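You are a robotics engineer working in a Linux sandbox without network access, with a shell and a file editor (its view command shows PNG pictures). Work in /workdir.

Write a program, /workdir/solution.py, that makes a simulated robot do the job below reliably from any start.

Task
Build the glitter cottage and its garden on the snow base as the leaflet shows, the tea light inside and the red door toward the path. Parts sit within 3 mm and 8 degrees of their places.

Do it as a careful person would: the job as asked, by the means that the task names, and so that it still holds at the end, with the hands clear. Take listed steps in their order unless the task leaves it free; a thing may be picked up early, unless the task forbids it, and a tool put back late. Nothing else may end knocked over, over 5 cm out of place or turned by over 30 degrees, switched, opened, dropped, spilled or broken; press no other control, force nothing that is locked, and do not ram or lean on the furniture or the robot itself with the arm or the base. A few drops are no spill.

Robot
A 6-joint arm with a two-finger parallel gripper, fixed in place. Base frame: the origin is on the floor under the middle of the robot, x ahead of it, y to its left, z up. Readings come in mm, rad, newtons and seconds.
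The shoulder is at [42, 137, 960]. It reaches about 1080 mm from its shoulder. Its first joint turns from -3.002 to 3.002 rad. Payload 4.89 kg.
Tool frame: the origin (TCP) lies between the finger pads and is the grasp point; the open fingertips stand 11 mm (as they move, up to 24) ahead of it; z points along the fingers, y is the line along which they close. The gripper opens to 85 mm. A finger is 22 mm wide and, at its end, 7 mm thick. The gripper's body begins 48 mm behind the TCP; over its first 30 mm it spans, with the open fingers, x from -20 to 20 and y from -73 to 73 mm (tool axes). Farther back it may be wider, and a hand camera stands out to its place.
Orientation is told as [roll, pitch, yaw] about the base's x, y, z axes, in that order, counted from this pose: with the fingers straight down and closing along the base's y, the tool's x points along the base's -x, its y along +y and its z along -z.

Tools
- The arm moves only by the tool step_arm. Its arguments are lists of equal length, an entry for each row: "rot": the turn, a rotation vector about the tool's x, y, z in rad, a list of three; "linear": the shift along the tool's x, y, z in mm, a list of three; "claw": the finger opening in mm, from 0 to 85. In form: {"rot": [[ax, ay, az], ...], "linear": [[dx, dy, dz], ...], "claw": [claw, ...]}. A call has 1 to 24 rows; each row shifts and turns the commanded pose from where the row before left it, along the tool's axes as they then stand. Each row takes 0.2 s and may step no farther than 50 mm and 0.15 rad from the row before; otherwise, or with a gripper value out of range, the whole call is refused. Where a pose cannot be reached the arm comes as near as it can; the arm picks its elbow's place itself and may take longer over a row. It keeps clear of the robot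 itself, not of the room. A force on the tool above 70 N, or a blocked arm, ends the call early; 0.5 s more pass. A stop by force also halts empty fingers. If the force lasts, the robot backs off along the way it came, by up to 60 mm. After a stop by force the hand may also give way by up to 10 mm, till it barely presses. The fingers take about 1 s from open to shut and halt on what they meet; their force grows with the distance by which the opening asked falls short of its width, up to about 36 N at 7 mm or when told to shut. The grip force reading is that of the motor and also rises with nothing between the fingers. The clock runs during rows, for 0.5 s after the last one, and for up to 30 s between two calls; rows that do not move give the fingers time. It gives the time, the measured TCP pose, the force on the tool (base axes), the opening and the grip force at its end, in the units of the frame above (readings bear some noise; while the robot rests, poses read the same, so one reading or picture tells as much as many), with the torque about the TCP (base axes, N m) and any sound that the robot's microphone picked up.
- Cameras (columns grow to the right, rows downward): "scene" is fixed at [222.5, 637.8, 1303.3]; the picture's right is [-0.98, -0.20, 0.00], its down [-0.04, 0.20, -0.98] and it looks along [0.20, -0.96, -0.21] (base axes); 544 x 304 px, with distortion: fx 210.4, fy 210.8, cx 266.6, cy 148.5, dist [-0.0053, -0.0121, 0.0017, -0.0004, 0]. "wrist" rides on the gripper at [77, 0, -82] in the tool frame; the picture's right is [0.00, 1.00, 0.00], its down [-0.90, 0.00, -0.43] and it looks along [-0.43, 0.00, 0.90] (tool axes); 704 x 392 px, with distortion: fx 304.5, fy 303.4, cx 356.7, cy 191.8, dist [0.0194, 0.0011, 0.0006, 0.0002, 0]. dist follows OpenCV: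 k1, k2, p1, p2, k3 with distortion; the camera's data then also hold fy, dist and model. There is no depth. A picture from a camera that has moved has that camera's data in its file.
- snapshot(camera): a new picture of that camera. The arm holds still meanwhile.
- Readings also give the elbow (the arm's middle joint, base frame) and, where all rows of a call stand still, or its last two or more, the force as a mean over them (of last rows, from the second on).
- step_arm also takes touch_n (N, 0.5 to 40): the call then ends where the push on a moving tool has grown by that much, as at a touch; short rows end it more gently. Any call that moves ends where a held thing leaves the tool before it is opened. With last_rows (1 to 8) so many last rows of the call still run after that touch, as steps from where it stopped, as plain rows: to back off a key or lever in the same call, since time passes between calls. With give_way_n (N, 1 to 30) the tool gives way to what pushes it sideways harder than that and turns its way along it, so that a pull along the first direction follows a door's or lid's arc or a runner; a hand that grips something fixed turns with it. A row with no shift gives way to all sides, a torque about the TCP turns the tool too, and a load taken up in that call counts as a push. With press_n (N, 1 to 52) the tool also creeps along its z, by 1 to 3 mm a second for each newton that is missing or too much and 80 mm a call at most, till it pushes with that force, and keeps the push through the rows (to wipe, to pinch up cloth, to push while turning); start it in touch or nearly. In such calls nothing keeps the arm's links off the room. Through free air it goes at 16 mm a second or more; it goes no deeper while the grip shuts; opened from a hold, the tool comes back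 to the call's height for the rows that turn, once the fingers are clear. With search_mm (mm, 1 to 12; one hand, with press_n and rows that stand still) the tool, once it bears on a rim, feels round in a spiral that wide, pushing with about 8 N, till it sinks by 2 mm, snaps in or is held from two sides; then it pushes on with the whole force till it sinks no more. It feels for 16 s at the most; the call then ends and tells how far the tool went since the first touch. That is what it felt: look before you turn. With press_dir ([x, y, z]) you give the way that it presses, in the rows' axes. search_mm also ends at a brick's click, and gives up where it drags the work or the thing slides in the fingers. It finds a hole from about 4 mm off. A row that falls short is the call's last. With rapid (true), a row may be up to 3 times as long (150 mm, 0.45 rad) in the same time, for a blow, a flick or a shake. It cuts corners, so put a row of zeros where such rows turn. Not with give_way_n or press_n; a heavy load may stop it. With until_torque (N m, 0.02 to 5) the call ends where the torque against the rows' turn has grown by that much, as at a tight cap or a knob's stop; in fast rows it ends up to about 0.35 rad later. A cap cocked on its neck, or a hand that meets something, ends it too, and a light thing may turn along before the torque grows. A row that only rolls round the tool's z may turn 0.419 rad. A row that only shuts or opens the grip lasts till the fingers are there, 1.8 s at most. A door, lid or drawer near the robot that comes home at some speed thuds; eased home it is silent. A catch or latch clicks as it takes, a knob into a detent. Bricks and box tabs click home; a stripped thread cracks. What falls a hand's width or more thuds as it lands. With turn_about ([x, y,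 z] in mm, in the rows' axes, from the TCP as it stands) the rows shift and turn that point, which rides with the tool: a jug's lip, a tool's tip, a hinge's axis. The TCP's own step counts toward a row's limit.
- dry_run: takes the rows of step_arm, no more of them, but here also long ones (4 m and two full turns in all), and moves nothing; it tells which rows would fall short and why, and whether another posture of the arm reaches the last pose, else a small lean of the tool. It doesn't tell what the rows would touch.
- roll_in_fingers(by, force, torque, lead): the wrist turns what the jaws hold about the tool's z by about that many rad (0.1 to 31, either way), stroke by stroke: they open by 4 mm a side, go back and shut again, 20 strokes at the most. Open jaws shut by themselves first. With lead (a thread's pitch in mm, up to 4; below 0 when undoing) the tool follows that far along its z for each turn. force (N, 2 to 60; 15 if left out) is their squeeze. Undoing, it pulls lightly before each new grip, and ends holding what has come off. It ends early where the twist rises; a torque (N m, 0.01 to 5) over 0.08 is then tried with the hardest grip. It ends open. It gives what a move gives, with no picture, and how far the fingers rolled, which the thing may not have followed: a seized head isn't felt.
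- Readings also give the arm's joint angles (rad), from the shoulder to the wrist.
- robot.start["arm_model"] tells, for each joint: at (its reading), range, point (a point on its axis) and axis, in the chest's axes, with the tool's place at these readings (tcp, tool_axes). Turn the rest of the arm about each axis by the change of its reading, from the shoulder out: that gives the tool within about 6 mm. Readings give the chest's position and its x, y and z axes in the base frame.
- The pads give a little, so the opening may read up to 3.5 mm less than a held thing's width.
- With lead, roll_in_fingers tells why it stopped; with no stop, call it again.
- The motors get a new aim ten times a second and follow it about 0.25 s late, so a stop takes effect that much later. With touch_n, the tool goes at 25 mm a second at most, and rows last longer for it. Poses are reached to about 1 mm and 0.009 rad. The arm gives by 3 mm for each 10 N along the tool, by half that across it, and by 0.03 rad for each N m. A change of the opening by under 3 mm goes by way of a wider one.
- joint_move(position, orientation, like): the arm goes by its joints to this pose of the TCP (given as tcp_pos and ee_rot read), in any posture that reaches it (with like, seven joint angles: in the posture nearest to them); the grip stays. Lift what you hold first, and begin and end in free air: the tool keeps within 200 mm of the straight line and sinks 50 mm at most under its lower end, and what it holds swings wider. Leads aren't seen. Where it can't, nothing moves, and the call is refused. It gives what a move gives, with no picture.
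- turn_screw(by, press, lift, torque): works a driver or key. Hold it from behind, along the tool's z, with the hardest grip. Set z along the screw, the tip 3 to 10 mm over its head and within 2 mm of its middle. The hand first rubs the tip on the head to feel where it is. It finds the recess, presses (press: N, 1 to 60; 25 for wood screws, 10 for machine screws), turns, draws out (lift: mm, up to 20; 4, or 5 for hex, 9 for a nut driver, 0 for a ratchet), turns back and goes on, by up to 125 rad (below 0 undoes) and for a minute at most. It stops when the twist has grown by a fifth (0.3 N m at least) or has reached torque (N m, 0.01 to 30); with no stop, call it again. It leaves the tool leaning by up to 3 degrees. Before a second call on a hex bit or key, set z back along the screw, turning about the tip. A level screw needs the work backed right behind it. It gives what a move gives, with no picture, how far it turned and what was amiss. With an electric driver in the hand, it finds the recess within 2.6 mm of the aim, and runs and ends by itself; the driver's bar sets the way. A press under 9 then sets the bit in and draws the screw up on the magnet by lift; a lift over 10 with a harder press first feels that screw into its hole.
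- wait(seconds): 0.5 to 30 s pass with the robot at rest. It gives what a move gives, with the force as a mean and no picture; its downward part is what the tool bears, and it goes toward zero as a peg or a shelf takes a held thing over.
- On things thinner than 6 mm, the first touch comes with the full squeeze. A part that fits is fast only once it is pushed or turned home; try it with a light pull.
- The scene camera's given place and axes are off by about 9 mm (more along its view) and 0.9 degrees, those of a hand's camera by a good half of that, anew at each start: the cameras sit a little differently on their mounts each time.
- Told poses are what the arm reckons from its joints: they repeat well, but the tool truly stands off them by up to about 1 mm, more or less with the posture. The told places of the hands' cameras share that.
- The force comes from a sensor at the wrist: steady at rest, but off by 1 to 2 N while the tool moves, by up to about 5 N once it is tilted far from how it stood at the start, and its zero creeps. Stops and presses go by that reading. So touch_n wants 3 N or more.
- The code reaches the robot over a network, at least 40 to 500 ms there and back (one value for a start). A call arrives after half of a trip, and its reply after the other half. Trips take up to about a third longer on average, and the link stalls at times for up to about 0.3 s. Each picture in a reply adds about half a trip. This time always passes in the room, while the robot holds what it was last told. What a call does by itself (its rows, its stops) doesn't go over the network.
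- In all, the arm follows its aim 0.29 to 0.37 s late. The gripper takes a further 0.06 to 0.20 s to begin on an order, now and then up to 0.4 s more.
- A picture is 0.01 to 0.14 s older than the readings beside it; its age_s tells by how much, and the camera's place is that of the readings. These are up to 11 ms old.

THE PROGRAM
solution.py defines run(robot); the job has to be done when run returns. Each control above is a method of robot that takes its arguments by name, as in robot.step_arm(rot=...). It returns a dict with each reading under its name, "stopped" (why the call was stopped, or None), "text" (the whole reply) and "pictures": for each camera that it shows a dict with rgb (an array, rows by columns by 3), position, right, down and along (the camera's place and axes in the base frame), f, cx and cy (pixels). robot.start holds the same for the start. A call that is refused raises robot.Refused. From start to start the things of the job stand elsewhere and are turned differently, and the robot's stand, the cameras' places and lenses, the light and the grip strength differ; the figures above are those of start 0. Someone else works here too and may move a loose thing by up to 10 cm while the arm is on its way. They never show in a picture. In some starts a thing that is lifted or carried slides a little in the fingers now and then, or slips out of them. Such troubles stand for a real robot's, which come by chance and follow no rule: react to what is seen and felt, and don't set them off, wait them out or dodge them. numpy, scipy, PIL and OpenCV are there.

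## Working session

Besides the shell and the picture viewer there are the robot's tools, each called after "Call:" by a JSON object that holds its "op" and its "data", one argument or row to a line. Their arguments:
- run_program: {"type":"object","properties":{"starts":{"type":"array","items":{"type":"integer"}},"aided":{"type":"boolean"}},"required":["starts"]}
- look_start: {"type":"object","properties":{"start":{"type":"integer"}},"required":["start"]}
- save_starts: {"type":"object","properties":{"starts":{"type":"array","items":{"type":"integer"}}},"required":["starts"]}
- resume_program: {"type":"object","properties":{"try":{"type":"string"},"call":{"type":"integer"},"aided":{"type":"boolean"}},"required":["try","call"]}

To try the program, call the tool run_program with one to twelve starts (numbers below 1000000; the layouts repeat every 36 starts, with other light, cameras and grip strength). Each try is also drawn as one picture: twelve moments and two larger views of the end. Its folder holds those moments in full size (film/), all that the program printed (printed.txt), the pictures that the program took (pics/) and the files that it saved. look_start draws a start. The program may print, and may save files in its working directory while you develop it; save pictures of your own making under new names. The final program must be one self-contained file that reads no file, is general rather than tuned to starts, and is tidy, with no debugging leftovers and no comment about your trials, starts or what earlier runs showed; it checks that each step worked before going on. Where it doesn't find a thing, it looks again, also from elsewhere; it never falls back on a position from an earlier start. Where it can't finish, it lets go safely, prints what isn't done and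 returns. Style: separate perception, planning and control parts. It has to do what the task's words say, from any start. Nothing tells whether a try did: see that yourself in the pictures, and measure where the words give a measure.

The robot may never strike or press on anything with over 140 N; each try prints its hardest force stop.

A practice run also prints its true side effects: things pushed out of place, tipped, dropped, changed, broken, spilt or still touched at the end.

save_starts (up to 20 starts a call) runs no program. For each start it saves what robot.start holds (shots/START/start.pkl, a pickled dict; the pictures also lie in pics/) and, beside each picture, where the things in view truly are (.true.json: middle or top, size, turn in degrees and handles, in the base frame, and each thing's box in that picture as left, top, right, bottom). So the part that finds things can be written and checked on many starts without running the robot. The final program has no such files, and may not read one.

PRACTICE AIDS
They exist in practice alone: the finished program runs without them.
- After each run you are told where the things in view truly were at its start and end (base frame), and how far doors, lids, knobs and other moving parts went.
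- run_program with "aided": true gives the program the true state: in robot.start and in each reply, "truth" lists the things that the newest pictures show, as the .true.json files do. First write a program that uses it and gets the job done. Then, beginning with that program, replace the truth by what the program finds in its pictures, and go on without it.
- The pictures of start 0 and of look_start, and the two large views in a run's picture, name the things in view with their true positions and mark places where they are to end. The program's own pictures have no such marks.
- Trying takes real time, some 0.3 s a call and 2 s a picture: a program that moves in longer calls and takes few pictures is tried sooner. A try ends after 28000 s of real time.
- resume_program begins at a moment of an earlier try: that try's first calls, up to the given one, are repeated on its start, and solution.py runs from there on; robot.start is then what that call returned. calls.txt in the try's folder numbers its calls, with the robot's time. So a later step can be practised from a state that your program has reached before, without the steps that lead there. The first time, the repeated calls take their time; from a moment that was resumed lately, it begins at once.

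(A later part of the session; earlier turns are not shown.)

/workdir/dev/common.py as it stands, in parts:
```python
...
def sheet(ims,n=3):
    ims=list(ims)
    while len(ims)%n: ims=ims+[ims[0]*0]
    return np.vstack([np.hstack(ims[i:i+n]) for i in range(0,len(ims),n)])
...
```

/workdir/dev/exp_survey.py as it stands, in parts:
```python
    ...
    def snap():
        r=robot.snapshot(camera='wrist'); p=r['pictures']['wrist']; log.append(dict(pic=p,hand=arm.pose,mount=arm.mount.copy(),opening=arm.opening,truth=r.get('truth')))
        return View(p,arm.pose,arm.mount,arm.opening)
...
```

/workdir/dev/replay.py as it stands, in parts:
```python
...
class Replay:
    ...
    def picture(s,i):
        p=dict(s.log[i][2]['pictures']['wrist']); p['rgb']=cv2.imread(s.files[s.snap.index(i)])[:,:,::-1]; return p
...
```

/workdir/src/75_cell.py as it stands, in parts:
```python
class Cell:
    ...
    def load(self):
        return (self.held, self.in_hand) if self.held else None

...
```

Call:
{"op": "run_program", "data": {
  "starts": [0,1,2,4,5,6,7,8,9,10,11,12],
  "aided": true
}}

```text
start 0: the program ran to its end; ended at 154 s after 85 calls; force stops 0; side effects: cottage back is still touched; picture: runs/014_start0/film.png
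truly, at the start (base frame, mm): snow base middle [851.0, 66.0, 757.0], turned -89.0 degrees; door gable middle [863.0, 272.0, 805.0], turned -83.0 degrees; window gable middle [910.0, 278.0, 805.0], turned -83.0 degrees; side wall middle [778.0, 262.0, 784.0], turned -83.0 degrees; picket fence middle [690.0, 252.0, 773.0], turned -83.0 degrees; side wall middle [822.0, 267.0, 784.0], turned -83.0 degrees; picket fence middle [734.0, 257.0, 773.0], turned -83.0 degrees; snowy roof middle [933.0, -265.0, 785.0], turned 56.0 degrees; battery tea light middle [805.0, -287.0, 767.0], turned 24.0 degrees; green brush tree middle [711.0, 150.0, 783.0], turned 36.0 degrees; green brush tree middle [707.0, -159.0, 783.0], turned -12.0 degrees; cream brush tree middle [798.0, -232.0, 783.0], turned 101.0 degrees; toy snowman middle [802.0, -144.0, 777.0], turned -104.0 degrees; toy lantern post middle [715.0, -87.0, 782.0], turned -122.0 degrees
truly, at the end (base frame, mm): snow base middle [852.0, 66.0, 757.0], turned -89.0 degrees; door gable middle [863.0, 272.0, 805.0], turned -83.0 degrees; window gable middle [909.0, 68.0, 817.0], turned -89.0 degrees; side wall middle [778.0, 262.0, 784.0], turned -83.0 degrees; picket fence middle [690.0, 252.0, 773.0], turned -83.0 degrees; side wall middle [822.0, 267.0, 784.0], turned -83.0 degrees; picket fence middle [734.0, 257.0, 773.0], turned -83.0 degrees; snowy roof middle [933.0, -265.0, 785.0], turned 56.0 degrees; battery tea light middle [805.0, -287.0, 767.0], turned 24.0 degrees; green brush tree middle [711.0, 150.0, 783.0], turned 36.0 degrees; green brush tree middle [707.0, -159.0, 783.0], turned -12.0 degrees; cream brush tree middle [798.0, -232.0, 783.0], turned 101.0 degrees; toy snowman middle [802.0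, -144.0, 777.0], turned -104.0 degrees; toy lantern post middle [715.0, -87.0, 782.0], turned -122.0 degrees; cottage leaflet middle [1059.0, 40.0, 883.0], turned -90.0 degrees; slotted drying rack middle [800.0, 265.0, 758.0], turned -83.0 degrees
 File "solution.py", line 1645, in place
    raise Trouble("jam")
<run_path>.Trouble: jam

cpu 14

start 1: the program ran to its end; ended at 93 s after 39 calls; force stops 0; side effects: none; picture: runs/014_start1/film.png
truly, at the start (base frame, mm): snow base middle [581.0, -663.0, 757.0], turned -135.0 degrees; door gable middle [798.0, -502.0, 805.0], turned -128.0 degrees; window gable middle [836.0, -531.0, 805.0], turned -128.0 degrees; side wall middle [731.0, -450.0, 784.0], turned -128.0 degrees; picket fence middle [661.0, -396.0, 773.0], turned -128.0 degrees; side wall middle [766.0, -477.0, 784.0], turned -128.0 degrees; picket fence middle [696.0, -423.0, 773.0], turned -128.0 degrees; snowy roof middle [387.0, -902.0, 785.0], turned -121.0 degrees; battery tea light middle [490.0, -858.0, 767.0], turned 63.0 degrees; green brush tree middle [250.0, -804.0, 783.0], turned 58.0 degrees; green brush tree middle [433.0, -621.0, 783.0], turned -153.0 degrees; cream brush tree middle [390.0, -663.0, 783.0], turned 19.0 degrees; toy snowman middle [666.0, -527.0, 777.0], turned 145.0 degrees; toy lantern post middle [324.0, -755.0, 782.0], turned -121.0 degrees
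truly, at the end (base frame, mm): snow base middle [581.0, -663.0, 757.0], turned -135.0 degrees; picket fence middle [661.0, -396.0, 773.0], turned -128.0 degrees; picket fence middle [696.0, -423.0, 773.0], turned -128.0 degrees; snowy roof middle [387.0, -902.0, 785.0], turned -121.0 degrees; battery tea light middle [480.0, -835.0, 767.0], turned 64.0 degrees; green brush tree middle [250.0, -804.0, 783.0], turned 58.0 degrees; green brush tree middle [433.0, -621.0, 783.0], turned -153.0 degrees; cream brush tree middle [390.0, -663.0, 783.0], turned 19.0 degrees; toy lantern post middle [324.0, -755.0, 782.0], turned -121.0 degrees; cottage leaflet middle [742.0, -826.0, 883.0], turned -135.0 degrees; slotted drying rack middle [748.0, -463.0, 758.0], turned -128.0 degrees
opped in row 14: the held thing left the tool; the commanded pose is now the measured one

cpu 13

start 2: the program ran to its end; ended at 288 s after 162 calls; force stops 0; side effects: none; picture: runs/014_start2/film.png
truly, at the start (base frame, mm): snow base middle [779.0, 133.0, 757.0], turned -177.0 degrees; door gable middle [877.0, 339.0, 805.0], turned -93.0 degrees; window gable middle [924.0, 337.0, 805.0], turned -93.0 degrees; side wall middle [792.0, 344.0, 784.0], turned -93.0 degrees; picket fence middle [703.0, 349.0, 773.0], turned -93.0 degrees; side wall middle [836.0, 342.0, 784.0], turned -93.0 degrees; picket fence middle [747.0, 347.0, 773.0], turned -93.0 degrees; snowy roof middle [884.0, -187.0, 785.0], turned -16.0 degrees; battery tea light middle [820.0, -60.0, 767.0], turned -53.0 degrees; green brush tree middle [899.0, -82.0, 783.0], turned -2.0 degrees; green brush tree middle [764.0, -228.0, 783.0], turned -77.0 degrees; cream brush tree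 middle [741.0, -147.0, 783.0], turned -32.0 degrees; toy snowman middle [904.0, -20.0, 777.0], turned -16.0 degrees; toy lantern post middle [742.0, -78.0, 782.0], turned -67.0 degrees
truly, at the end (base frame, mm): snow base middle [779.0, 133.0, 757.0], turned -177.0 degrees; door gable middle [877.0, 339.0, 805.0], turned -93.0 degrees; window gable middle [924.0, 337.0, 805.0], turned -93.0 degrees; side wall middle [792.0, 344.0, 784.0], turned -93.0 degrees; picket fence middle [703.0, 349.0, 773.0], turned -93.0 degrees; side wall middle [836.0, 342.0, 784.0], turned -93.0 degrees; picket fence middle [747.0, 347.0, 773.0], turned -93.0 degrees; snowy roof middle [884.0, -187.0, 785.0], turned -16.0 degrees; battery tea light middle [781.0, 105.0, 774.0], turned -35.0 degrees; green brush tree middle [867.0, 88.0, 790.0], turned 17.0 degrees; green brush tree middle [764.0, -228.0, 783.0], turned -77.0 degrees; cream brush tree middle [853.0, 160.0, 790.0], turned 1.0 degrees; toy snowman middle [698.0, 149.0, 784.0], turned -175.0 degrees; toy lantern post middle [807.0, 175.0, 789.0], turned -49.0 degrees; cottage leaflet middle [1063.0, 103.0, 883.0], turned -90.0 degrees
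cpu 21

start 4: the program ran to its end; ended at 383 s after 204 calls; force stops 0; side effects: none; picture: runs/014_start4/film.png
truly, at the start (base frame, mm): snow base middle [859.0, -27.0, 757.0], turned 4.0 degrees; door gable middle [927.0, 251.0, 805.0], turned -79.0 degrees; window gable middle [975.0, 260.0, 805.0], turned -79.0 degrees; side wall middle [844.0, 236.0, 784.0], turned -79.0 degrees; picket fence middle [757.0, 220.0, 773.0], turned -79.0 degrees; side wall middle [887.0, 244.0, 784.0], turned -79.0 degrees; picket fence middle [800.0, 228.0, 773.0], turned -79.0 degrees; snowy roof middle [915.0, -252.0, 785.0], turned 77.0 degrees; battery tea light middle [1036.0, -299.0, 767.0], turned 25.0 degrees; green brush tree middle [751.0, -348.0, 783.0], turned -50.0 degrees; green brush tree middle [866.0, -377.0, 783.0], turned -21.0 degrees; cream brush tree middle [810.0, -270.0, 783.0], turned 146.0 degrees; toy snowman middle [822.0, -179.0, 777.0], turned -147.0 degrees; toy lantern post middle [741.0, -158.0, 782.0], turned -73.0 degrees
truly, at the end (base frame, mm): snow base middle [859.0, -27.0, 757.0], turned 4.0 degrees; door gable middle [860.0, -30.0, 804.0], turned 4.0 degrees; window gable middle [975.0, 260.0, 805.0], turned -79.0 degrees; side wall middle [844.0, 236.0, 784.0], turned -79.0 degrees; picket fence middle [922.0, -91.0, 772.0], turned -176.0 degrees; side wall middle [887.0, 244.0, 784.0], turned -79.0 degrees; picket fence middle [807.0, -99.0, 772.0], turned -176.0 degrees; snowy roof middle [915.0, -252.0, 785.0], turned 77.0 degrees; battery tea light middle [1036.0, -299.0, 767.0], turned 25.0 degrees; green brush tree middle [751.0, -348.0, 783.0], turned -50.0 degrees; green brush tree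 middle [866.0, -377.0, 783.0], turned -21.0 degrees; cream brush tree middle [786.0, -55.0, 790.0], turned -150.0 degrees; toy snowman middle [941.0, -41.0, 784.0], turned 7.0 degrees; toy lantern post middle [832.0, -69.0, 789.0], turned -69.0 degrees; cottage leaflet middle [1109.0, -10.0, 883.0], turned -90.0 degrees
cpu 22

start 5: the program ran to its end; ended at 607 s after 345 calls; force stops 0; side effects: none; picture: runs/014_start5/film.png
truly, at the start (base frame, mm): snow base middle [758.0, -150.0, 757.0], turned -85.0 degrees; door gable middle [763.0, 128.0, 805.0], turned -92.0 degrees; window gable middle [810.0, 126.0, 805.0], turned -92.0 degrees; side wall middle [678.0, 132.0, 784.0], turned -92.0 degrees; picket fence middle [589.0, 135.0, 773.0], turned -92.0 degrees; side wall middle [722.0, 130.0, 784.0], turned -92.0 degrees; picket fence middle [633.0, 134.0, 773.0], turned -92.0 degrees; snowy roof middle [788.0, -422.0, 785.0], turned -83.0 degrees; battery tea light middle [744.0, 12.0, 767.0], turned -44.0 degrees; green brush tree middle [611.0, -14.0, 783.0], turned 117.0 degrees; green brush tree middle [607.0, -267.0, 783.0], turned 71.0 degrees; cream brush tree middle [619.0, -91.0, 783.0], turned -90.0 degrees; toy snowman middle [609.0, -421.0, 777.0], turned -31.0 degrees; toy lantern post middle [579.0, -223.0, 782.0], turned -82.0 degrees; cottage leaflet middle [959.0, -110.0, 883.0], turned -90.0 degrees; slotted drying rack middle [699.0, 131.0, 758.0], turned -92.0 degrees
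truly, at the end (base frame, mm): snow base middle [758.0, -149.0, 757.0], turned -85.0 degrees; door gable middle [757.0, -149.0, 804.0], turned -85.0 degrees; side wall middle [790.0, -182.0, 793.0], turned -175.0 degrees; picket fence middle [696.0, -214.0, 772.0], turned -85.0 degrees; side wall middle [784.0, -112.0, 793.0], turned -175.0 degrees; picket fence middle [685.0, -98.0, 772.0], turned -85.0 degrees; snowy roof middle [787.0, -147.0, 847.0], turned 95.0 degrees; green brush tree middle [800.0, -60.0, 790.0], turned 123.0 degrees; green brush tree middle [816.0, -229.0, 790.0], turned 47.0 degrees; cream brush tree middle [730.0, -77.0, 790.0], turned -129.0 degrees; toy snowman middle [609.0, -421.0, 777.0], turned -31.0 degrees; toy lantern post middle [716.0, -123.0, 789.0], turned -62.0 degrees; cottage leaflet middle [959.0, -110.0, 883.0], turned -90.0 degrees
cpu 27

start 6: the program ran to its end; ended at 387 s after 191 calls; force stops 0; side effects: none; picture: runs/014_start6/film.png
truly, at the start (base frame, mm): snow base middle [962.0, 77.0, 757.0], turned -89.0 degrees; door gable middle [968.0, 295.0, 805.0], turned -81.0 degrees; window gable middle [1016.0, 303.0, 805.0], turned -81.0 degrees; side wall middle [885.0, 281.0, 784.0], turned -81.0 degrees; picket fence middle [797.0, 266.0, 773.0], turned -81.0 degrees; side wall middle [928.0, 288.0, 784.0], turned -81.0 degrees; picket fence middle [841.0, 274.0, 773.0], turned -81.0 degrees; snowy roof middle [932.0, -124.0, 785.0], turned 55.0 degrees; battery tea light middle [801.0, -83.0, 767.0], turned 49.0 degrees; green brush tree middle [831.0, -14.0, 783.0], turned 36.0 degrees; green brush tree middle [834.0, -247.0, 783.0], turned 165.0 degrees; cream brush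 tree middle [910.0, -267.0, 783.0], turned 7.0 degrees; toy snowman middle [806.0, 116.0, 777.0], turned -36.0 degrees; toy lantern post middle [830.0, -201.0, 782.0], turned -115.0 degrees
truly, at the end (base frame, mm): snow base middle [962.0, 77.0, 757.0], turned -89.0 degrees; door gable middle [967.0, 295.0, 805.0], turned -80.0 degrees; window gable middle [1013.0, 303.0, 805.0], turned -80.0 degrees; side wall middle [883.0, 281.0, 784.0], turned -80.0 degrees; picket fence middle [893.0, 134.0, 772.0], turned -89.0 degrees; side wall middle [926.0, 288.0, 784.0], turned -80.0 degrees; picket fence middle [895.0, 17.0, 772.0], turned -89.0 degrees; snowy roof middle [932.0, -124.0, 785.0], turned 55.0 degrees; battery tea light middle [990.0, 77.0, 774.0], turned 35.0 degrees; green brush tree middle [1010.0, 162.0, 790.0], turned 52.0 degrees; green brush tree middle [834.0, -247.0, 783.0], turned 165.0 degrees; cream brush tree middle [910.0, -267.0, 783.0], turned 7.0 degrees; toy snowman middle [944.0, -4.0, 784.0], turned -86.0 degrees; toy lantern post middle [921.0, 106.0, 789.0], turned -69.0 degrees; cottage leaflet middle [1159.0, 90.0, 883.0], turned -90.0 degrees
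cpu 25

start 7: the program ran to its end; ended at 495 s after 302 calls; force stops 0; side effects: none; picture: runs/014_start7/film.png
truly, at the start (base frame, mm): snow base middle [791.0, 45.0, 757.0], turned -90.0 degrees; door gable middle [819.0, 329.0, 805.0], turned -85.0 degrees; window gable middle [866.0, 334.0, 805.0], turned -85.0 degrees; side wall middle [734.0, 321.0, 784.0], turned -85.0 degrees; picket fence middle [646.0, 313.0, 773.0], turned -85.0 degrees; side wall middle [778.0, 325.0, 784.0], turned -85.0 degrees; picket fence middle [690.0, 317.0, 773.0], turned -85.0 degrees; snowy roof middle [797.0, -155.0, 785.0], turned 20.0 degrees; battery tea light middle [667.0, 180.0, 767.0], turned 76.0 degrees; green brush tree middle [927.0, -176.0, 783.0], turned 28.0 degrees; green brush tree middle [652.0, -238.0, 783.0], turned 128.0 degrees; cream brush tree middle [645.0, -41.0, 783.0], turned -144.0 degrees; toy snowman middle [643.0, 119.0, 777.0], turned -137.0 degrees; toy lantern post middle [638.0, -155.0, 782.0], turned -72.0 degrees
truly, at the end (base frame, mm): snow base middle [791.0, 45.0, 757.0], turned -90.0 degrees; door gable middle [788.0, 45.0, 804.0], turned -90.0 degrees; window gable middle [849.0, 45.0, 804.0], turned -90.0 degrees; side wall middle [819.0, 10.0, 793.0], turned -180.0 degrees; picket fence middle [722.0, -12.0, 772.0], turned -90.0 degrees; side wall middle [819.0, 80.0, 793.0], turned -180.0 degrees; picket fence middle [723.0, 103.0, 772.0], turned -90.0 degrees; snowy roof middle [818.0, 45.0, 847.0], turned 90.0 degrees; green brush tree middle [927.0, -176.0, 783.0], turned 28.0 degrees; green brush tree middle [652.0, -238.0, 783.0], turned 128.0 degrees; cream brush tree middle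 [769.0, 121.0, 790.0], turned -129.0 degrees; toy snowman middle [771.0, -35.0, 784.0], turned -94.0 degrees; toy lantern post middle [750.0, 75.0, 789.0], turned -42.0 degrees; cottage leaflet middle [1009.0, 90.0, 883.0], turned -90.0 degrees
solution.py:1672: RuntimeWarning: invalid value encountered in arccos
  note("  plan", transfer.cost, np.degrees(np.arccos(-transfer.grip[2, 2])))  #DBG
cpu 28

start 8: the program ran to its end; ended at 162 s after 87 calls; force stops 0; side effects: none; picture: runs/014_start8/film.png
truly, at the start (base frame, mm): snow base middle [892.0, 62.0, 757.0], turned -172.0 degrees; door gable middle [962.0, 285.0, 805.0], turned -98.0 degrees; window gable middle [1009.0, 278.0, 805.0], turned -98.0 degrees; side wall middle [878.0, 297.0, 784.0], turned -98.0 degrees; picket fence middle [790.0, 309.0, 773.0], turned -98.0 degrees; side wall middle [921.0, 290.0, 784.0], turned -98.0 degrees; picket fence middle [833.0, 303.0, 773.0], turned -98.0 degrees; snowy roof middle [1014.0, -272.0, 785.0], turned -13.0 degrees; battery tea light middle [883.0, -269.0, 767.0], turned 141.0 degrees; green brush tree middle [840.0, -141.0, 783.0], turned -22.0 degrees; green brush tree middle [870.0, -88.0, 783.0], turned 106.0 degrees; cream brush tree middle [810.0, -206.0, 783.0], turned -40.0 degrees; toy snowman middle [893.0, -150.0, 777.0], turned 124.0 degrees; toy lantern post middle [945.0, -173.0, 782.0], turned -95.0 degrees
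truly, at the end (base frame, mm): snow base middle [892.0, 62.0, 757.0], turned -172.0 degrees; door gable middle [892.0, 65.0, 804.0], turned -172.0 degrees; window gable middle [1009.0, 278.0, 805.0], turned -98.0 degrees; side wall middle [877.0, 297.0, 784.0], turned -98.0 degrees; picket fence middle [790.0, 309.0, 773.0], turned -98.0 degrees; side wall middle [921.0, 291.0, 784.0], turned -98.0 degrees; picket fence middle [833.0, 303.0, 773.0], turned -98.0 degrees; snowy roof middle [1014.0, -272.0, 785.0], turned -13.0 degrees; battery tea light middle [883.0, -269.0, 767.0], turned 141.0 degrees; green brush tree middle [840.0, -141.0, 783.0], turned -28.0 degrees; green brush tree middle [984.0, 24.0, 790.0], turned -156.0 degrees; cream brush tree middle [810.0, -206.0, 783.0], turned -40.0 degrees; toy snowman middle [893.0, -150.0, 777.0], turned 124.0 degrees; toy lantern post middle [945.0, -173.0, 782.0], turned -95.0 degrees; cottage leaflet middle [1159.0, 40.0, 883.0], turned -90.0 degrees
topped in row 8: the held thing left the tool; the commanded pose is now the measured one

cpu 14

start 9: the program ran to its end; ended at 288 s after 165 calls; force stops 0; side effects: none; picture: runs/014_start9/film.png
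truly, at the start (base frame, mm): snow base middle [896.0, 78.0, 757.0], turned -94.0 degrees; door gable middle [926.0, 286.0, 805.0], turned -94.0 degrees; window gable middle [974.0, 283.0, 805.0], turned -94.0 degrees; side wall middle [842.0, 292.0, 784.0], turned -94.0 degrees; picket fence middle [753.0, 298.0, 773.0], turned -94.0 degrees; side wall middle [886.0, 289.0, 784.0], turned -94.0 degrees; picket fence middle [797.0, 295.0, 773.0], turned -94.0 degrees; snowy roof middle [1012.0, -278.0, 785.0], turned -18.0 degrees; battery tea light middle [947.0, -172.0, 767.0], turned 35.0 degrees; green brush tree middle [744.0, 163.0, 783.0], turned -132.0 degrees; green brush tree middle [764.0, -95.0, 783.0], turned -159.0 degrees; cream brush tree middle [721.0, 36.0, 783.0], turned -108.0 degrees; toy snowman middle [857.0, -211.0, 777.0], turned 73.0 degrees; toy lantern post middle [763.0, -233.0, 782.0], turned -118.0 degrees
truly, at the end (base frame, mm): snow base middle [896.0, 78.0, 757.0], turned -94.0 degrees; door gable middle [891.0, 79.0, 804.0], turned -94.0 degrees; window gable middle [974.0, 282.0, 805.0], turned -94.0 degrees; side wall middle [840.0, 292.0, 784.0], turned -94.0 degrees; picket fence middle [753.0, 298.0, 773.0], turned -94.0 degrees; side wall middle [884.0, 289.0, 784.0], turned -94.0 degrees; picket fence middle [796.0, 295.0, 773.0], turned -94.0 degrees; snowy roof middle [1012.0, -278.0, 785.0], turned -18.0 degrees; green brush tree middle [953.0, 159.0, 790.0], turned -138.0 degrees; green brush tree middle [940.0, -10.0, 790.0], turned -148.0 degrees; cream brush tree middle [880.0, 154.0, 790.0], turned -97.0 degrees; toy snowman middle [857.0, -211.0, 777.0], turned 73.0 degrees; toy lantern post middle [811.0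, 123.0, 764.0], turned 99.0 degrees; slotted drying rack middle [862.0, 290.0, 758.0], turned -94.0 degrees; cottage leaflet middle [1115.0, 19.0, 883.0], turned -90.0 degrees
opped in row 22: the held thing left the tool; the commanded pose is now the measured one

cpu 17

start 10: the program ran to its end; ended at 11 s after 6 calls; force stops 0; side effects: none; picture: runs/014_start10/film.png
truly, at the start (base frame, mm): snow base middle [473.0, -665.0, 757.0], turned -138.0 degrees; door gable middle [627.0, -539.0, 805.0], turned -130.0 degrees; window gable middle [664.0, -570.0, 805.0], turned -130.0 degrees; side wall middle [562.0, -485.0, 784.0], turned -130.0 degrees; picket fence middle [494.0, -428.0, 773.0], turned -130.0 degrees; side wall middle [596.0, -513.0, 784.0], turned -130.0 degrees; picket fence middle [528.0, -456.0, 773.0], turned -130.0 degrees; snowy roof middle [268.0, -884.0, 785.0], turned -80.0 degrees; battery tea light middle [275.0, -714.0, 767.0], turned -129.0 degrees; green brush tree middle [377.0, -803.0, 783.0], turned 140.0 degrees; green brush tree middle [410.0, -515.0, 783.0], turned 95.0 degrees; cream brush tree middle [144.0, -766.0, 783.0], turned 46.0 degrees; toy snowman middle [141.0, -837.0, 777.0], turned -117.0 degrees; toy lantern post middle [205.0, -705.0, 782.0], turned -108.0 degrees
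truly, at the end (base frame, mm): snow base middle [473.0, -665.0, 757.0], turned -138.0 degrees; door gable middle [627.0, -539.0, 805.0], turned -130.0 degrees; window gable middle [664.0, -570.0, 805.0], turned -130.0 degrees; side wall middle [562.0, -485.0, 784.0], turned -130.0 degrees; picket fence middle [494.0, -428.0, 773.0], turned -130.0 degrees; side wall middle [596.0, -513.0, 784.0], turned -130.0 degrees; picket fence middle [528.0, -456.0, 773.0], turned -130.0 degrees; snowy roof middle [268.0, -884.0, 785.0], turned -80.0 degrees; battery tea light middle [275.0, -714.0, 767.0], turned -129.0 degrees; green brush tree middle [377.0, -803.0, 783.0], turned 140.0 degrees; green brush tree middle [410.0, -515.0, 783.0], turned 95.0 degrees; cream brush tree middle [144.0, -766.0, 783.0], turned 46.0 degrees; toy snowman middle [141.0, -837.0, 777.0], turned -117.0 degrees; toy lantern post middle [205.0, -705.0, 782.0], turned -108.0 degrees
 raise Trouble("the table is not in sight")
<run_path>.Trouble: the table is not in sight

cpu 1

start 11: the program ran to its end; ended at 670 s after 380 calls; force stops 0; side effects: none; picture: runs/014_start11/film.png
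truly, at the start (base frame, mm): snow base middle [797.0, -4.0, 757.0], turned -86.0 degrees; door gable middle [820.0, 226.0, 805.0], turned -84.0 degrees; window gable middle [867.0, 231.0, 805.0], turned -84.0 degrees; side wall middle [735.0, 216.0, 784.0], turned -84.0 degrees; picket fence middle [647.0, 207.0, 773.0], turned -84.0 degrees; side wall middle [779.0, 221.0, 784.0], turned -84.0 degrees; picket fence middle [691.0, 212.0, 773.0], turned -84.0 degrees; snowy roof middle [787.0, -290.0, 785.0], turned 69.0 degrees; battery tea light middle [667.0, 102.0, 767.0], turned 107.0 degrees; green brush tree middle [691.0, -348.0, 783.0], turned -53.0 degrees; green brush tree middle [660.0, -58.0, 783.0], turned -144.0 degrees; cream brush tree middle [640.0, -196.0, 783.0], turned 124.0 degrees; toy snowman middle [719.0, -180.0, 777.0], turned -96.0 degrees; toy lantern post middle [699.0, -274.0, 782.0], turned -83.0 degrees; slotted drying rack middle [756.0, 219.0, 758.0], turned -84.0 degrees
truly, at the end (base frame, mm): snow base middle [797.0, -4.0, 757.0], turned -86.0 degrees; door gable middle [794.0, -4.0, 804.0], turned -86.0 degrees; window gable middle [855.0, 0.0, 804.0], turned -86.0 degrees; side wall middle [827.0, -37.0, 793.0], turned -176.0 degrees; picket fence middle [733.0, -66.0, 772.0], turned -86.0 degrees; side wall middle [823.0, 33.0, 793.0], turned -177.0 degrees; picket fence middle [725.0, 49.0, 772.0], turned -86.0 degrees; snowy roof middle [825.0, -2.0, 847.0], turned 94.0 degrees; green brush tree middle [852.0, -85.0, 790.0], turned 85.0 degrees; green brush tree middle [841.0, 84.0, 790.0], turned -125.0 degrees; cream brush tree middle [770.0, 70.0, 790.0], turned 98.0 degrees; toy snowman middle [782.0, -85.0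, 784.0], turned -86.0 degrees; toy lantern post middle [755.0, 24.0, 789.0], turned -34.0 degrees; cottage leaflet middle [1009.0, -10.0, 883.0], turned -90.0 degrees
cpu 28

start 12: the program ran to its end; ended at 473 s after 249 calls; force stops 0; side effects: cottage fence1 is still touched; picture: runs/014_start12/film.png
truly, at the start (base frame, mm): snow base middle [862.0, 112.0, 757.0], turned -6.0 degrees; door gable middle [938.0, 301.0, 805.0], turned -91.0 degrees; window gable middle [986.0, 301.0, 805.0], turned -91.0 degrees; side wall middle [853.0, 303.0, 784.0], turned -91.0 degrees; picket fence middle [764.0, 304.0, 773.0], turned -91.0 degrees; side wall middle [897.0, 302.0, 784.0], turned -91.0 degrees; picket fence middle [808.0, 303.0, 773.0], turned -91.0 degrees; snowy roof middle [1012.0, -189.0, 785.0], turned -157.0 degrees; battery tea light middle [838.0, -90.0, 767.0], turned 147.0 degrees; green brush tree middle [941.0, -62.0, 783.0], turned -17.0 degrees; green brush tree middle [801.0, -200.0, 783.0], turned -154.0 degrees; cream brush tree middle [868.0, -30.0, 783.0], turned -60.0 degrees; toy snowman middle [854.0, -186.0, 777.0], turned 165.0 degrees; toy lantern post middle [761.0, -154.0, 782.0], turned -106.0 degrees
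truly, at the end (base frame, mm): snow base middle [862.0, 112.0, 757.0], turned -6.0 degrees; door gable middle [862.0, 108.0, 804.0], turned -6.0 degrees; window gable middle [897.0, -144.0, 807.0], turned 174.0 degrees; side wall middle [910.0, -10.0, 821.0], turned 174.0 degrees; picket fence middle [798.0, 50.0, 772.0], turned 174.0 degrees; side wall middle [906.0, -53.0, 810.0], turned 174.0 degrees; picket fence middle [915.0, 38.0, 825.0], turned 174.0 degrees; snowy roof middle [1012.0, -189.0, 785.0], turned -157.0 degrees; battery tea light middle [865.0, 140.0, 774.0], turned 172.0 degrees; green brush tree middle [783.0, 170.0, 790.0], turned -8.0 degrees; green brush tree middle [952.0, 153.0, 790.0], turned -130.0 degrees; cream brush tree middle [786.0, 97.0, 790.0], turned -50.0 degrees; toy snowman middle [941.0, 84.0, 784.0], turned -5.0 degrees; toy lantern post middle [829.0, 75.0, 789.0], turned 39.0 degrees; slotted drying rack middle [909.0, -24.0, 791.0], turned 174.0 degrees; cottage leaflet middle [1110.0, 106.0, 883.0], turned -90.0 degrees
tion.py", line 1446, in go
    raise Trouble(stop)
<run_path>.Trouble: the arm fell short

cpu 18
```

```bash
cd /workdir && cat > dev/brief.py <<'E'
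import sys,re,glob
for d in sorted(glob.glob('/workdir/runs/'+sys.argv[1]+'*'),key=lambda d:int(d.split('start')[-1])):
    print('#####',d.split('/')[-1]); line=''
    for l in open(d+'/notes.txt'):
        m=re.match(r'\[(\d+)\]\s+(.*)',l)
        if not m: continue
        i,t=m.groups(); w=t.split()
        if w[0]=='==': print(line); line=f'[{i}] '+' '.join(w[1:-1])+':'
        elif w[0]=='calibrated': line+=' cal '+w[1]
        elif w[0]=='plan': line+=f' c{w[1]} p{w[2][:-3]}'
        elif w[0]=='gripped': line+=f' g{w[1]}'
        elif w[0]=='no': line+=' NOWAY'+w[-1]
        elif w[0]=='gone': line+=' <'+t+'>'
        elif w[0]=='jam': line+=f' JAM@{i}'+t[3:]
        elif w[0]=='down': line+=' d'+w[1]
        elif w[0]=='seated': line+=' s'+t[6:].split(')')[0]+')'+w[-2]
        elif w[0]=='!!' and 'as much as' not in t: line+=f' !!@{i} '+t[3:60]+'..'+t[-25:]
        elif w[0]=='Traceback': line+=' TRACE@'+i
        elif w[0]=='held' and float(w[-2])<0.55: line+=f' held?@{i} '+w[-2]
        elif w[0]=='refit' and float(w[-2])<0.55: line+=f' refit?@{i} '+w[-2]
    print(line)
E
python dev/brief.py 014
```

```text
##### 014_start0
 cal 0.98
[27] tea light: NOWAY1
[27] window gable: c1.19 p10 g3.20 JAM@51 (0.70 -0.41 10.16 | -11 -3 6) JAM@64 (0.66 -0.33 10.22 | -9 -6 2) JAM@75 (0.72 1.69 10.29 | 13 -9 0) JAM@84 (0.32 -0.28 9.02 | -0 1 -1) TRACE@85
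##### 014_start1
 cal 0.81
[28] tea light: c1.45 p16 g35.30 !!@39 stopped in row 14: the held thing left the tool; the comm..now the measured one None TRACE@39
##### 014_start2
 cal 0.98
[28] tea light: c0.68 p0 g36.00 d-0.09 s (-0.06 0.05 -0.67 | 8 3 0)0.97
[51] window gable: NOWAY0
[51] door gable: NOWAY0
[51] side wall:
[51] side wall:
[51] roof:
[51] green tree: c1.50 p0 g25.10 d0.39 s (-0.31 -0.46 1.24 | -13 14 0)0.67
[77] green tree: NOWAY1
[77] cream tree: c2.12 p10 g26.10 d-0.54 s (0.19 0.01 0.63 | -27 2 -0)0.82
[110] lantern: c0.69 p0 g13.50 d-0.37 s (-0.21 -0.07 0.68 | -5 -2 0)0.92
[130] snowman: c1.60 p0 g26.70 d0.22 s (-0.27 -0.16 -0.01 | -8 7 0)0.82
[153] fence: NOWAY0
[153] fence: NOWAY0
##### 014_start4
 cal 0.99
[29] tea light: NOWAY1
[29] window gable: NOWAY1
[29] door gable: c1.01 p0 g2.70 d0.75 s (-0.14 0.20 0.48 | 3 2 -2)0.96
[54] side wall:
[54] side wall:
[54] roof:
[54] green tree: NOWAY2
[54] green tree: NOWAY2
[54] cream tree: c2.27 p10 g25.60 d0.34 s (-0.52 0.22 1.43 | -9 -1 0)0.73
[80] lantern: c0.84 p0 g13.70 d0.46 s (-0.14 -0.05 0.81 | 4 -1 0)0.94
[109] snowman: c1.63 p0 g26.50 d-0.14 s (0.36 -0.13 -0.14 | -4 -2 -0)0.80
[139] fence: c3.68 p0 g2.70 d-0.21 s (-0.18 -0.25 -0.21 | -3 -4 3)0.97
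[161] fence: c3.18 p0 g2.70 d0.18 s (-0.07 -0.25 0.50 | -2 4 4)0.97
##### 014_start5
 cal 0.98
[31] tea light: c0.67 p0 g35.70 d-0.07 s (-0.12 0.26 0.10 | 0 9 -0)0.97
[55] window gable: c0.78 p0 g2.90 d-0.40 s (0.10 -0.21 0.36 | 30 -13 -14)0.57
[78] door gable: c0.77 p0 g2.90 d-0.73 s (-0.53 1.10 0.78 | 56 -7 -3)0.91
[108] side wall: c1.85 p0 g2.90 d-0.39 s (-0.06 0.03 0.16 | 1 -0 1)0.94
[131] side wall: c1.83 p10 g2.90 d-0.94 s (-0.07 0.49 -0.52 | -1 9 4)0.90
[162] roof: c2.03 p20 g18.00 s (-0.42 0.23 0.04 | 2 1 -13)0.87
[187] green tree: c1.68 p0 g26.10 held?@201 0.50 d0.97 s (0.01 -0.04 1.40 | -20 7 -0)0.63
[211] green tree: c1.70 p0 g25.50 held?@225 0.46 held?@226 0.44 d0.64 s (-0.43 0.43 2.83 | 42 36 -0)0.43
[232] cream tree: c1.68 p0 g25.20 held?@240 0.53 held?@247 0.50 d0.74 s (0.36 0.61 2.26 | 5 -36 -0)0.58
[253] lantern: c1.63 p10 g13.30 d-0.09 s (0.02 0.23 0.32 | -2 -5 0)0.88
[276] snowman: NOWAY1
[281] fence: c4.31 p0 g2.90 d-0.17 s (0.08 0.54 -0.03 | 10 1 -3)0.89
[308] fence: c3.45 p0 g2.90 d-0.57 s (0.07 -0.17 -0.35 | -5 1 -8)0.95
##### 014_start6
 cal 0.99
[28] tea light: c1.02 p8 <gone green tree -0.37 322.62> g36.00 d-0.00 s (0.55 -0.09 -0.56 | 3 -3 0)0.93
[58] window gable: NOWAY1
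[58] door gable: NOWAY1
[58] side wall:
[58] side wall:
[58] roof:
[58] green tree: c3.02 p20 g25.90 d0.04 s (-0.16 -0.20 1.52 | -1 -60 0)0.73
[82] green tree: NOWAY1
[82] cream tree: NOWAY1
[82] lantern: c1.49 p30 g13.60 d0.15 s (-0.12 0.02 0.36 | -10 -0 -0)0.95
[106] snowman: c1.58 p0 g26.90 d0.29 s (-0.40 -0.04 0.08 | -11 12 0)0.84
[132] fence: c3.55 p0 g2.80 d0.01 s (-0.03 0.33 -0.23 | 4 -1 -2)0.91
[158] fence: c3.18 p0 g2.80 d0.13 s (0.02 0.44 -0.06 | 6 7 -2)0.96
##### 014_start7
 cal 0.87
[29] tea light: c0.67 p0 g35.60 d0.08 s (-0.09 0.02 -0.18 | -4 1 -0)0.96
[53] window gable: c0.85 p0 g2.90 d-0.03 s (-0.22 -0.14 -0.26 | -22 2 0)0.78
[76] door gable: c0.74 p0 g2.90 d0.08 s (-0.17 0.15 -0.24 | 27 0 0)0.89
[101] side wall: c1.26 p0 g2.90 d-0.04 s (-0.55 -0.24 -0.39 | -7 -13 4)0.95
[129] side wall: c1.20 p0 g2.90 d0.41 s (-0.10 -0.08 0.22 | -2 1 3)1.00
[151] roof: c1.34 p10 g17.90 s (-0.11 0.36 -0.00 | 2 -0 0)0.85
[170] green tree: NOWAY2
[170] green tree: NOWAY2
[170] cream tree: c1.48 p g25.50 d-0.62 s (0.10 0.48 1.46 | -20 -13 0)0.75
[194] lantern: c1.76 p10 g13.50 d-0.10 s (-0.11 0.02 -0.02 | -2 -3 -0)0.88
[224] snowman: c1.71 p0 g26.80 d-0.05 s (0.52 0.16 -0.15 | 2 -9 -0)0.84
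[247] fence: c3.39 p0 g2.90 d0.16 s (0.02 0.22 -0.12 | 2 0 -5)0.95
[270] fence: c3.26 p0 g2.90 d0.04 s (0.06 0.22 -0.34 | 7 -3 1)0.97
##### 014_start8
 cal 0.98
[27] tea light: NOWAY1
[27] window gable: NOWAY1
[27] door gable: c1.72 p30 g2.70 d0.16 s (0.16 -0.20 0.20 | -2 -2 -2)0.87
[49] side wall:
[49] side wall:
[49] roof:
[49] green tree: c2.21 p10 g25.10 d0.08 s (-0.02 -0.53 0.81 | -33 -9 0)0.69
[76] green tree: c1.61 p0 g25.50 !!@87 stopped in row 8: the held thing left the tool; the comma..now the measured one None TRACE@87
##### 014_start9
 cal 0.98
[29] tea light: c0.95 p8 g35.10 d-0.04 s (0.06 0.12 -0.03 | -13 5 0)0.92
[55] window gable: NOWAY1
[55] door gable: c1.21 p10 <gone fence -0.12 1515.08> g2.80 d-0.07 s (0.06 -0.71 0.11 | 17 2 21)0.58
[79] side wall:
[79] side wall:
[79] roof:
[79] green tree: c1.63 p0 g25.20 d-0.08 s (-0.06 0.02 0.68 | 4 -2 -0)0.67
[104] green tree: c1.51 p0 g25.60 d0.25 s (-0.11 0.06 2.93 | -30 17 -0)0.62
[131] cream tree: c1.47 p0 g26.00 d0.75 s (0.27 0.83 2.68 | -5 5 0)0.76
[152] lantern: c1.35 p20 g13.20 !!@165 stopped in row 22: the held thing left the tool; the comm..now the measured one None TRACE@165
##### 014_start10
 TRACE@6
##### 014_start11
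 cal 0.98
[29] tea light: c0.67 p0 g35.50 d-0.02 s (-0.04 0.44 -1.24 | -4 7 0)0.95
[59] window gable: c0.81 p0 g2.90 d0.46 s (-0.12 0.38 -0.20 | 30 3 3)0.91
[85] door gable: c0.75 p0 g2.90 d-0.29 s (-0.02 -0.90 -1.24 | 5 -14 28)0.71
[114] side wall: c1.75 p0 g2.90 d0.06 s (0.12 0.30 3.06 | 1 1 0)0.96
[143] side wall: c1.71 p0 g2.90 d0.26 s (0.25 -0.22 -0.09 | 4 -1 -4)0.98
[167] roof: c1.62 p30 g17.90 s (-0.43 -0.39 -0.04 | 3 -2 1)0.84
[188] green tree: c1.57 p0 g25.60 held?@203 0.51 held?@205 0.46 held?@208 0.49 d0.78 s (0.12 -0.62 1.76 | -24 5 0)0.59
[214] green tree: c3.56 p20 g25.60 held?@222 0.46 held?@224 0.47 d0.46 s (-0.09 0.43 1.36 | -14 -3 -0)0.80
[239] cream tree: c1.59 p0 g25.90 d-0.91 s (0.01 0.36 1.29 | -18 -23 0)0.76
[269] lantern: c1.66 p10 g13.60 d-0.03 s (0.09 0.27 0.32 | -4 -2 -0)0.93
[297] snowman: c1.52 p0 g26.90 d-0.16 s (0.72 -0.15 0.21 | -1 -7 0)0.82
[321] fence: c3.74 p0 g2.90 d0.01 s (-0.16 -0.09 0.52 | -6 6 1)0.94
[345] fence: c3.12 p0 g2.90 d-0.09 s (0.02 0.02 0.10 | -12 0 3)0.95
##### 014_start12
 cal 0.99
[26] tea light: c0.69 p0 g35.60 d-0.16 s (-0.23 -0.07 -0.77 | -3 -3 0)0.98
[54] window gable: NOWAY1
[54] door gable: c2.81 p20 g2.90 d-0.10 s (-0.04 0.33 -0.38 | 4 -0 -2)0.91
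[88] side wall:
[88] side wall:
[88] roof:
[88] green tree: c1.54 p0 g26.00 d1.22 s (0.41 -0.32 1.71 | 0 1 -0)0.72
[112] green tree: c3.73 p20 g26.00 held?@119 0.52 held?@121 0.52 d-0.24 s (0.44 -0.06 0.43 | -32 -30 -0)0.64
[137] cream tree: c1.47 p0 g25.30 d0.23 s (0.72 0.15 1.04 | 6 -9 0)0.68
[160] lantern: c1.24 p10 g13.60 d0.48 s (-0.22 -0.32 -0.02 | -2 0 0)0.94
[183] snowman: c3.32 p20 g26.80 d-0.14 s (-0.07 -0.38 -0.32 | -7 -0 -0)0.88
[214] fence: c4.02 p0 g2.90 d0.57 s (-0.10 0.34 -0.24 | 11 -0 -2)0.93
[237] fence: c3.47 p0 refit?@243 0.49 g3.30 TRACE@249
```

```bash
cd /workdir && cat > dev/calls.py <<'E'
import sys,pickle,glob,numpy as np
np.set_printoptions(precision=1,suppress=True,linewidth=200)
d=glob.glob('/workdir/runs/'+sys.argv[1]+'*')[0]; st,log=pickle.load(open(d+'/log.pkl','rb'))
for i in range(int(sys.argv[2])-1,min(len(log),int(sys.argv[3]))):
    n,k,r=log[i]
    if n=='snapshot': print(i+1,'pic'); continue
    print(i+1,len(k.get('claw',[])),'t',r['clock'],np.array(r['tcp_pos']),np.degrees(r['ee_rot']),'F',np.array(r.get('mean force',r['contact_force'])),'op',r['opening'],r['finger_force'],(r['stopped'] or '')[:50], [l for l in r['text'].split('\n') if 'sound' in l.lower() or 'heard' in l.lower()])
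E
python dev/calls.py 014_start1/ 36 39 2>/dev/null || python dev/calls.py 014_start1 36 39; python dev/calls.py 014_start8 83 87; python dev/calls.py 014_start9 161 165; python - <<'E'
import pickle
st,log=pickle.load(open('/workdir/runs/014_start9/log.pkl','rb'))
print(log[-1][2]['text'][:900]); print(log[-1][2].keys())
import numpy as np
print(np.round(log[-1][1]['linear'],0).tolist())
E
```

```text
36 pic
37 6 t 88.8 [ 490.1 -852.6  804. ] [   0.   -15.8 -105.1] F [ 0.   0.3 -1. ] op 35.3 38.3  []
38 pic
39 20 t 92.6 [ 572.5 -711.5  907.5] [ -0.3 -16.3 -92.6] F [-0.3 -1.7 -1.3] op 27.2 0.1 stopped in row 14: the held thing left the tool; t ['heard: thud']
83 3 t 157.2 [ 839.1 -140.9  787.6] [   0.1    0.1 -165.1] F [-0.3 -0.7  1.1] op 25.5 23.6  []
84 pic
85 6 t 159.2 [ 838.7 -140.5  809.8] [   0.1    0.1 -165.1] F [-0.6 -0.2 -0.2] op 25.5 23.7  []
86 pic
87 18 t 161.5 [ 838.8 -139.6  910.7] [   0.     0.1 -165. ] F [-0.8 -0.4 -0.2] op 16.0 0.1 stopped in row 8: the held thing left the tool; th []
161 3 t 280.4 [ 758.6 -228.6  819.8] [  0.2 -20.1 -44.9] F [0.4 0.8 0.5] op 13.2 28.3  []
162 pic
163 6 t 282.5 [ 758.5 -228.9  841.8] [  0.1 -20.1 -44.9] F [ 0.7  0.7 -0.6] op 13.2 27.7  []
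164 pic
165 23 t 287.5 [852.5 112.3 903.6] [ -0.2 -19.8  -4.6] F [ 2.  -0.1 -1.2] op 4.8 0.1 stopped in row 22: the held thing left the tool; t ['heard: thud']
clock: 287.5
tcp_pos: [852.5, 112.3, 903.6]
ee_rot: [-0.003, -0.345, -0.08]
contact_force: [2.0, -0.1, -1.2]
torque: [0.03, 0.21, 0.01]
opening: 4.8
finger_force: 0.1
joint angles: [-0.021, 0.691, 0.0, 1.384, 2.419, 1.595, 0.058]
elbow: [331.0, 2.1, 1286.8]
joints allow a turn about the tool's z of: [2.967, -2.967]
chest position: [0.1, -0.1, 959.9]
chest axes: [[1.0, 0.0, -0.0003], [0.0, 1.0, -0.0001], [0.0003, 0.0001, 1.0]]
heard: thud
stopped in row 22: the held thing left the tool; the commanded pose is now the measured one
dict_keys(['stopped', 'text', 'clock', 'tcp_pos', 'ee_rot', 'contact_force', 'torque', 'opening', 'finger_force', 'joint angles', 'elbow', "joints allow a turn about the tool's z of", 'chest position', 'chest axes', 'heard', 'stopped in row 22', 'truth', 'pictures'])
[[-6.0, 0.0, -16.0], [-6.0, 0.0, -16.0], [-6.0, 0.0, -16.0], [-6.0, 0.0, -16.0], [-6.0, 0.0, -16.0], [-6.0, 0.0, -16.0], [0.0, 0.0, 0.0], [17.0, 35.0, -6.0], [14.0, 36.0, -5.0], [12.0, 37.0, -4.0], [10.0, 38.0, -4.0], [7.0, 39.0, -3.0], [5.0, 39.0, -2.0], [2.0, 39.0, -1.0], [-0.0, 39.0, -0.0], [-3.0, 39.0, 1.0], [0.0, -0.0, 0.0], [6.0, 0.0, 16.0], [6.0, 0.0, 16.0], [6.0, 0.0, 16.0], [6.0, 0.0, 16.0], [6.0, 0.0, 16.0], [-0.0, 0.0, -0.0]]
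```

```bash
cd /workdir && sed -n '/== window/,/\[64\]   jam/p' runs/014_start0/notes.txt | cut -c1-120; tail -32 runs/014_start12/notes.txt | head -14 | cut -c1-150; grep -n "groove\|rack" runs/014_start2/notes.txt | head; python - <<'E'
import sys; sys.path.insert(0,'dev')
from replay import *
from common import sheet
R=Replay('014_start0'); ims=[R.picture(i)['rgb'][:,:,::-1] for i in R.snap if 28<i<53]
ims=[ims[k][100:,152:552] for k in (1,2,3,4,6,7)]
R=Replay('014_start12'); ims+=[R.picture(i)['rgb'][100:,152:552,::-1] for i in R.snap[-4:-1]]
cv2.imwrite('view/a.png',sheet(ims,3))
E
```

```text
[27] == window gable 58.00
[27]   plan 1.19 10.00
[29]   refit window gable (0.26 0.40 -0.10 | 2 2 4) 0.93 98.47
[30]    settled 0 [-0.   -0.38]
[32]   refit window gable (-0.73 0.01 -0.66 | -0 1 -0) 0.97 181.66
[33]   gripped 3.20 30.50 [-0.81  0.6   0.32] (0.59 0.29 -0.25 | 0 2 -1)
[34]   held (-0.10 0.02 -0.06 | 1 2 -1) 0.94 60.13
[35]   lifted 3.20 [-1.2  0.6 -0.1]
[36]   held (-0.05 0.08 -0.03 | 1 0 -3) 0.96 62.80
[38]   base (-0.26 0.12 -0.27 | -2 -1 -0) 1.00 436.17
[38]   held (0.08 -0.16 -0.02 | -6 2 3) 0.96 91.89
[40]   base (0.10 -0.00 -0.19 | -0 1 1) 0.98 447.90
[40]   held (0.00 0.09 -0.03 | -7 2 -4) 0.85 87.19
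[47]    settled 7 [ 0.01 -0.22]
[48]   base (-0.14 -0.00 0.08 | 0 -0 -0) 1.00 420.52
[48]   held (0.03 0.03 -0.01 | -6 2 -3) 0.77 84.68
[48]   hover (0.57 -0.48 12.55 | -11 0 6)
[50]   entry 10.24 [-0.33  0.52  4.14] [-0.21, -0.08, -0.04]
[51]   base (0.07 -0.32 0.19 | -2 -0 0) 1.00 420.77
[51]   held (-0.00 0.00 -0.00 | -1 -1 -0) 0.82 85.72
[51]   jam (0.70 -0.41 10.16 | -11 -3 6)
[53]   base (0.03 0.14 -0.17 | 2 0 -1) 1.00 421.19
[53]   held (0.05 0.00 -0.00 | 0 2 -0) 0.75 85.81
[60]    settled 6 [-0.08  0.15]
[61]   base (-0.28 0.05 0.18 | -0 0 1) 1.00 420.63
[61]   held (0.00 -0.20 -0.00 | -3 0 5) 0.69 94.31
[61]   hover (0.18 -0.27 13.31 | -7 0 2)
[63]   entry 9.89 [-0.38  0.66  3.92] [-0.23, -0.11, -0.05]
[64]   base (0.17 -0.11 -0.27 | -1 -1 0) 1.00 419.45
[64]   held (0.04 -0.01 -0.01 | -3 3 1) 0.70 94.47
[64]   jam (0.66 -0.33 10.22 | -9 -6 2)
[237]   seated (-0.10 0.34 -0.24 | 11 -0 -2) 0.93 95.43
[237] == fence 447.80
[237]   plan 3.47 0.00
[240]   refit fence (-0.56 1.83 0.43 | 84 1 -3) 0.67 91.45
[241]    settled 0 [-0.29 -0.05]
[243]   refit fence (0.17 0.94 0.27 | 27 2 5) 0.49 211.80
[244]   gripped 3.30 29.10 [-0.33 -0.69  0.6 ] (0.15 0.58 -0.28 | -7 1 5)
[245]   held (-0.17 -0.24 -0.10 | -9 -4 1) 0.64 34.57
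[246]   lifted 2.90 [ 0.7 -0.4 -1.7]
[247]   held (-0.01 0.03 -0.04 | 4 -2 1) 0.73 54.65
[249] Traceback (most recent call last):
  File "solution.py", line 1709, in run
    try: _run(_Rec(robot))
         ~~~~^^^^^^^^^^^^^
6:[28] rack [np.float64(0.41), np.float64(0.41), np.float64(0.65), np.float64(0.47), np.float64(0.64)]
7:[28] groove -110 side wall [ -29. -317. -205.   44.  -71.] 0.11
8:[28] groove -66 side wall [ -93. -476. -349.   51. -103.] 0.29
9:[28] groove -22 side wall [-161. -531. -384.  286. -111.] 0.24
10:[28] groove 22 side wall [-306. -652. -574.  281. -142.] 0.24
11:[28] groove 66 door gable [  85.  275.   49. -191. -167.] 0.36
12:[28] groove 110 door gable [ 425.  -19.  511. -328. -172.] 0.38
145:[162] rack [np.float64(0.41), np.float64(0.44), np.float64(0.62), np.float64(0.46), np.float64(0.66)]
146:[162] groove -110 fence [-120. -355. -263. -102.  247.] 0.85
147:[162] groove -66 fence [ -56. -423. -246. -110.  235.] 0.83
```

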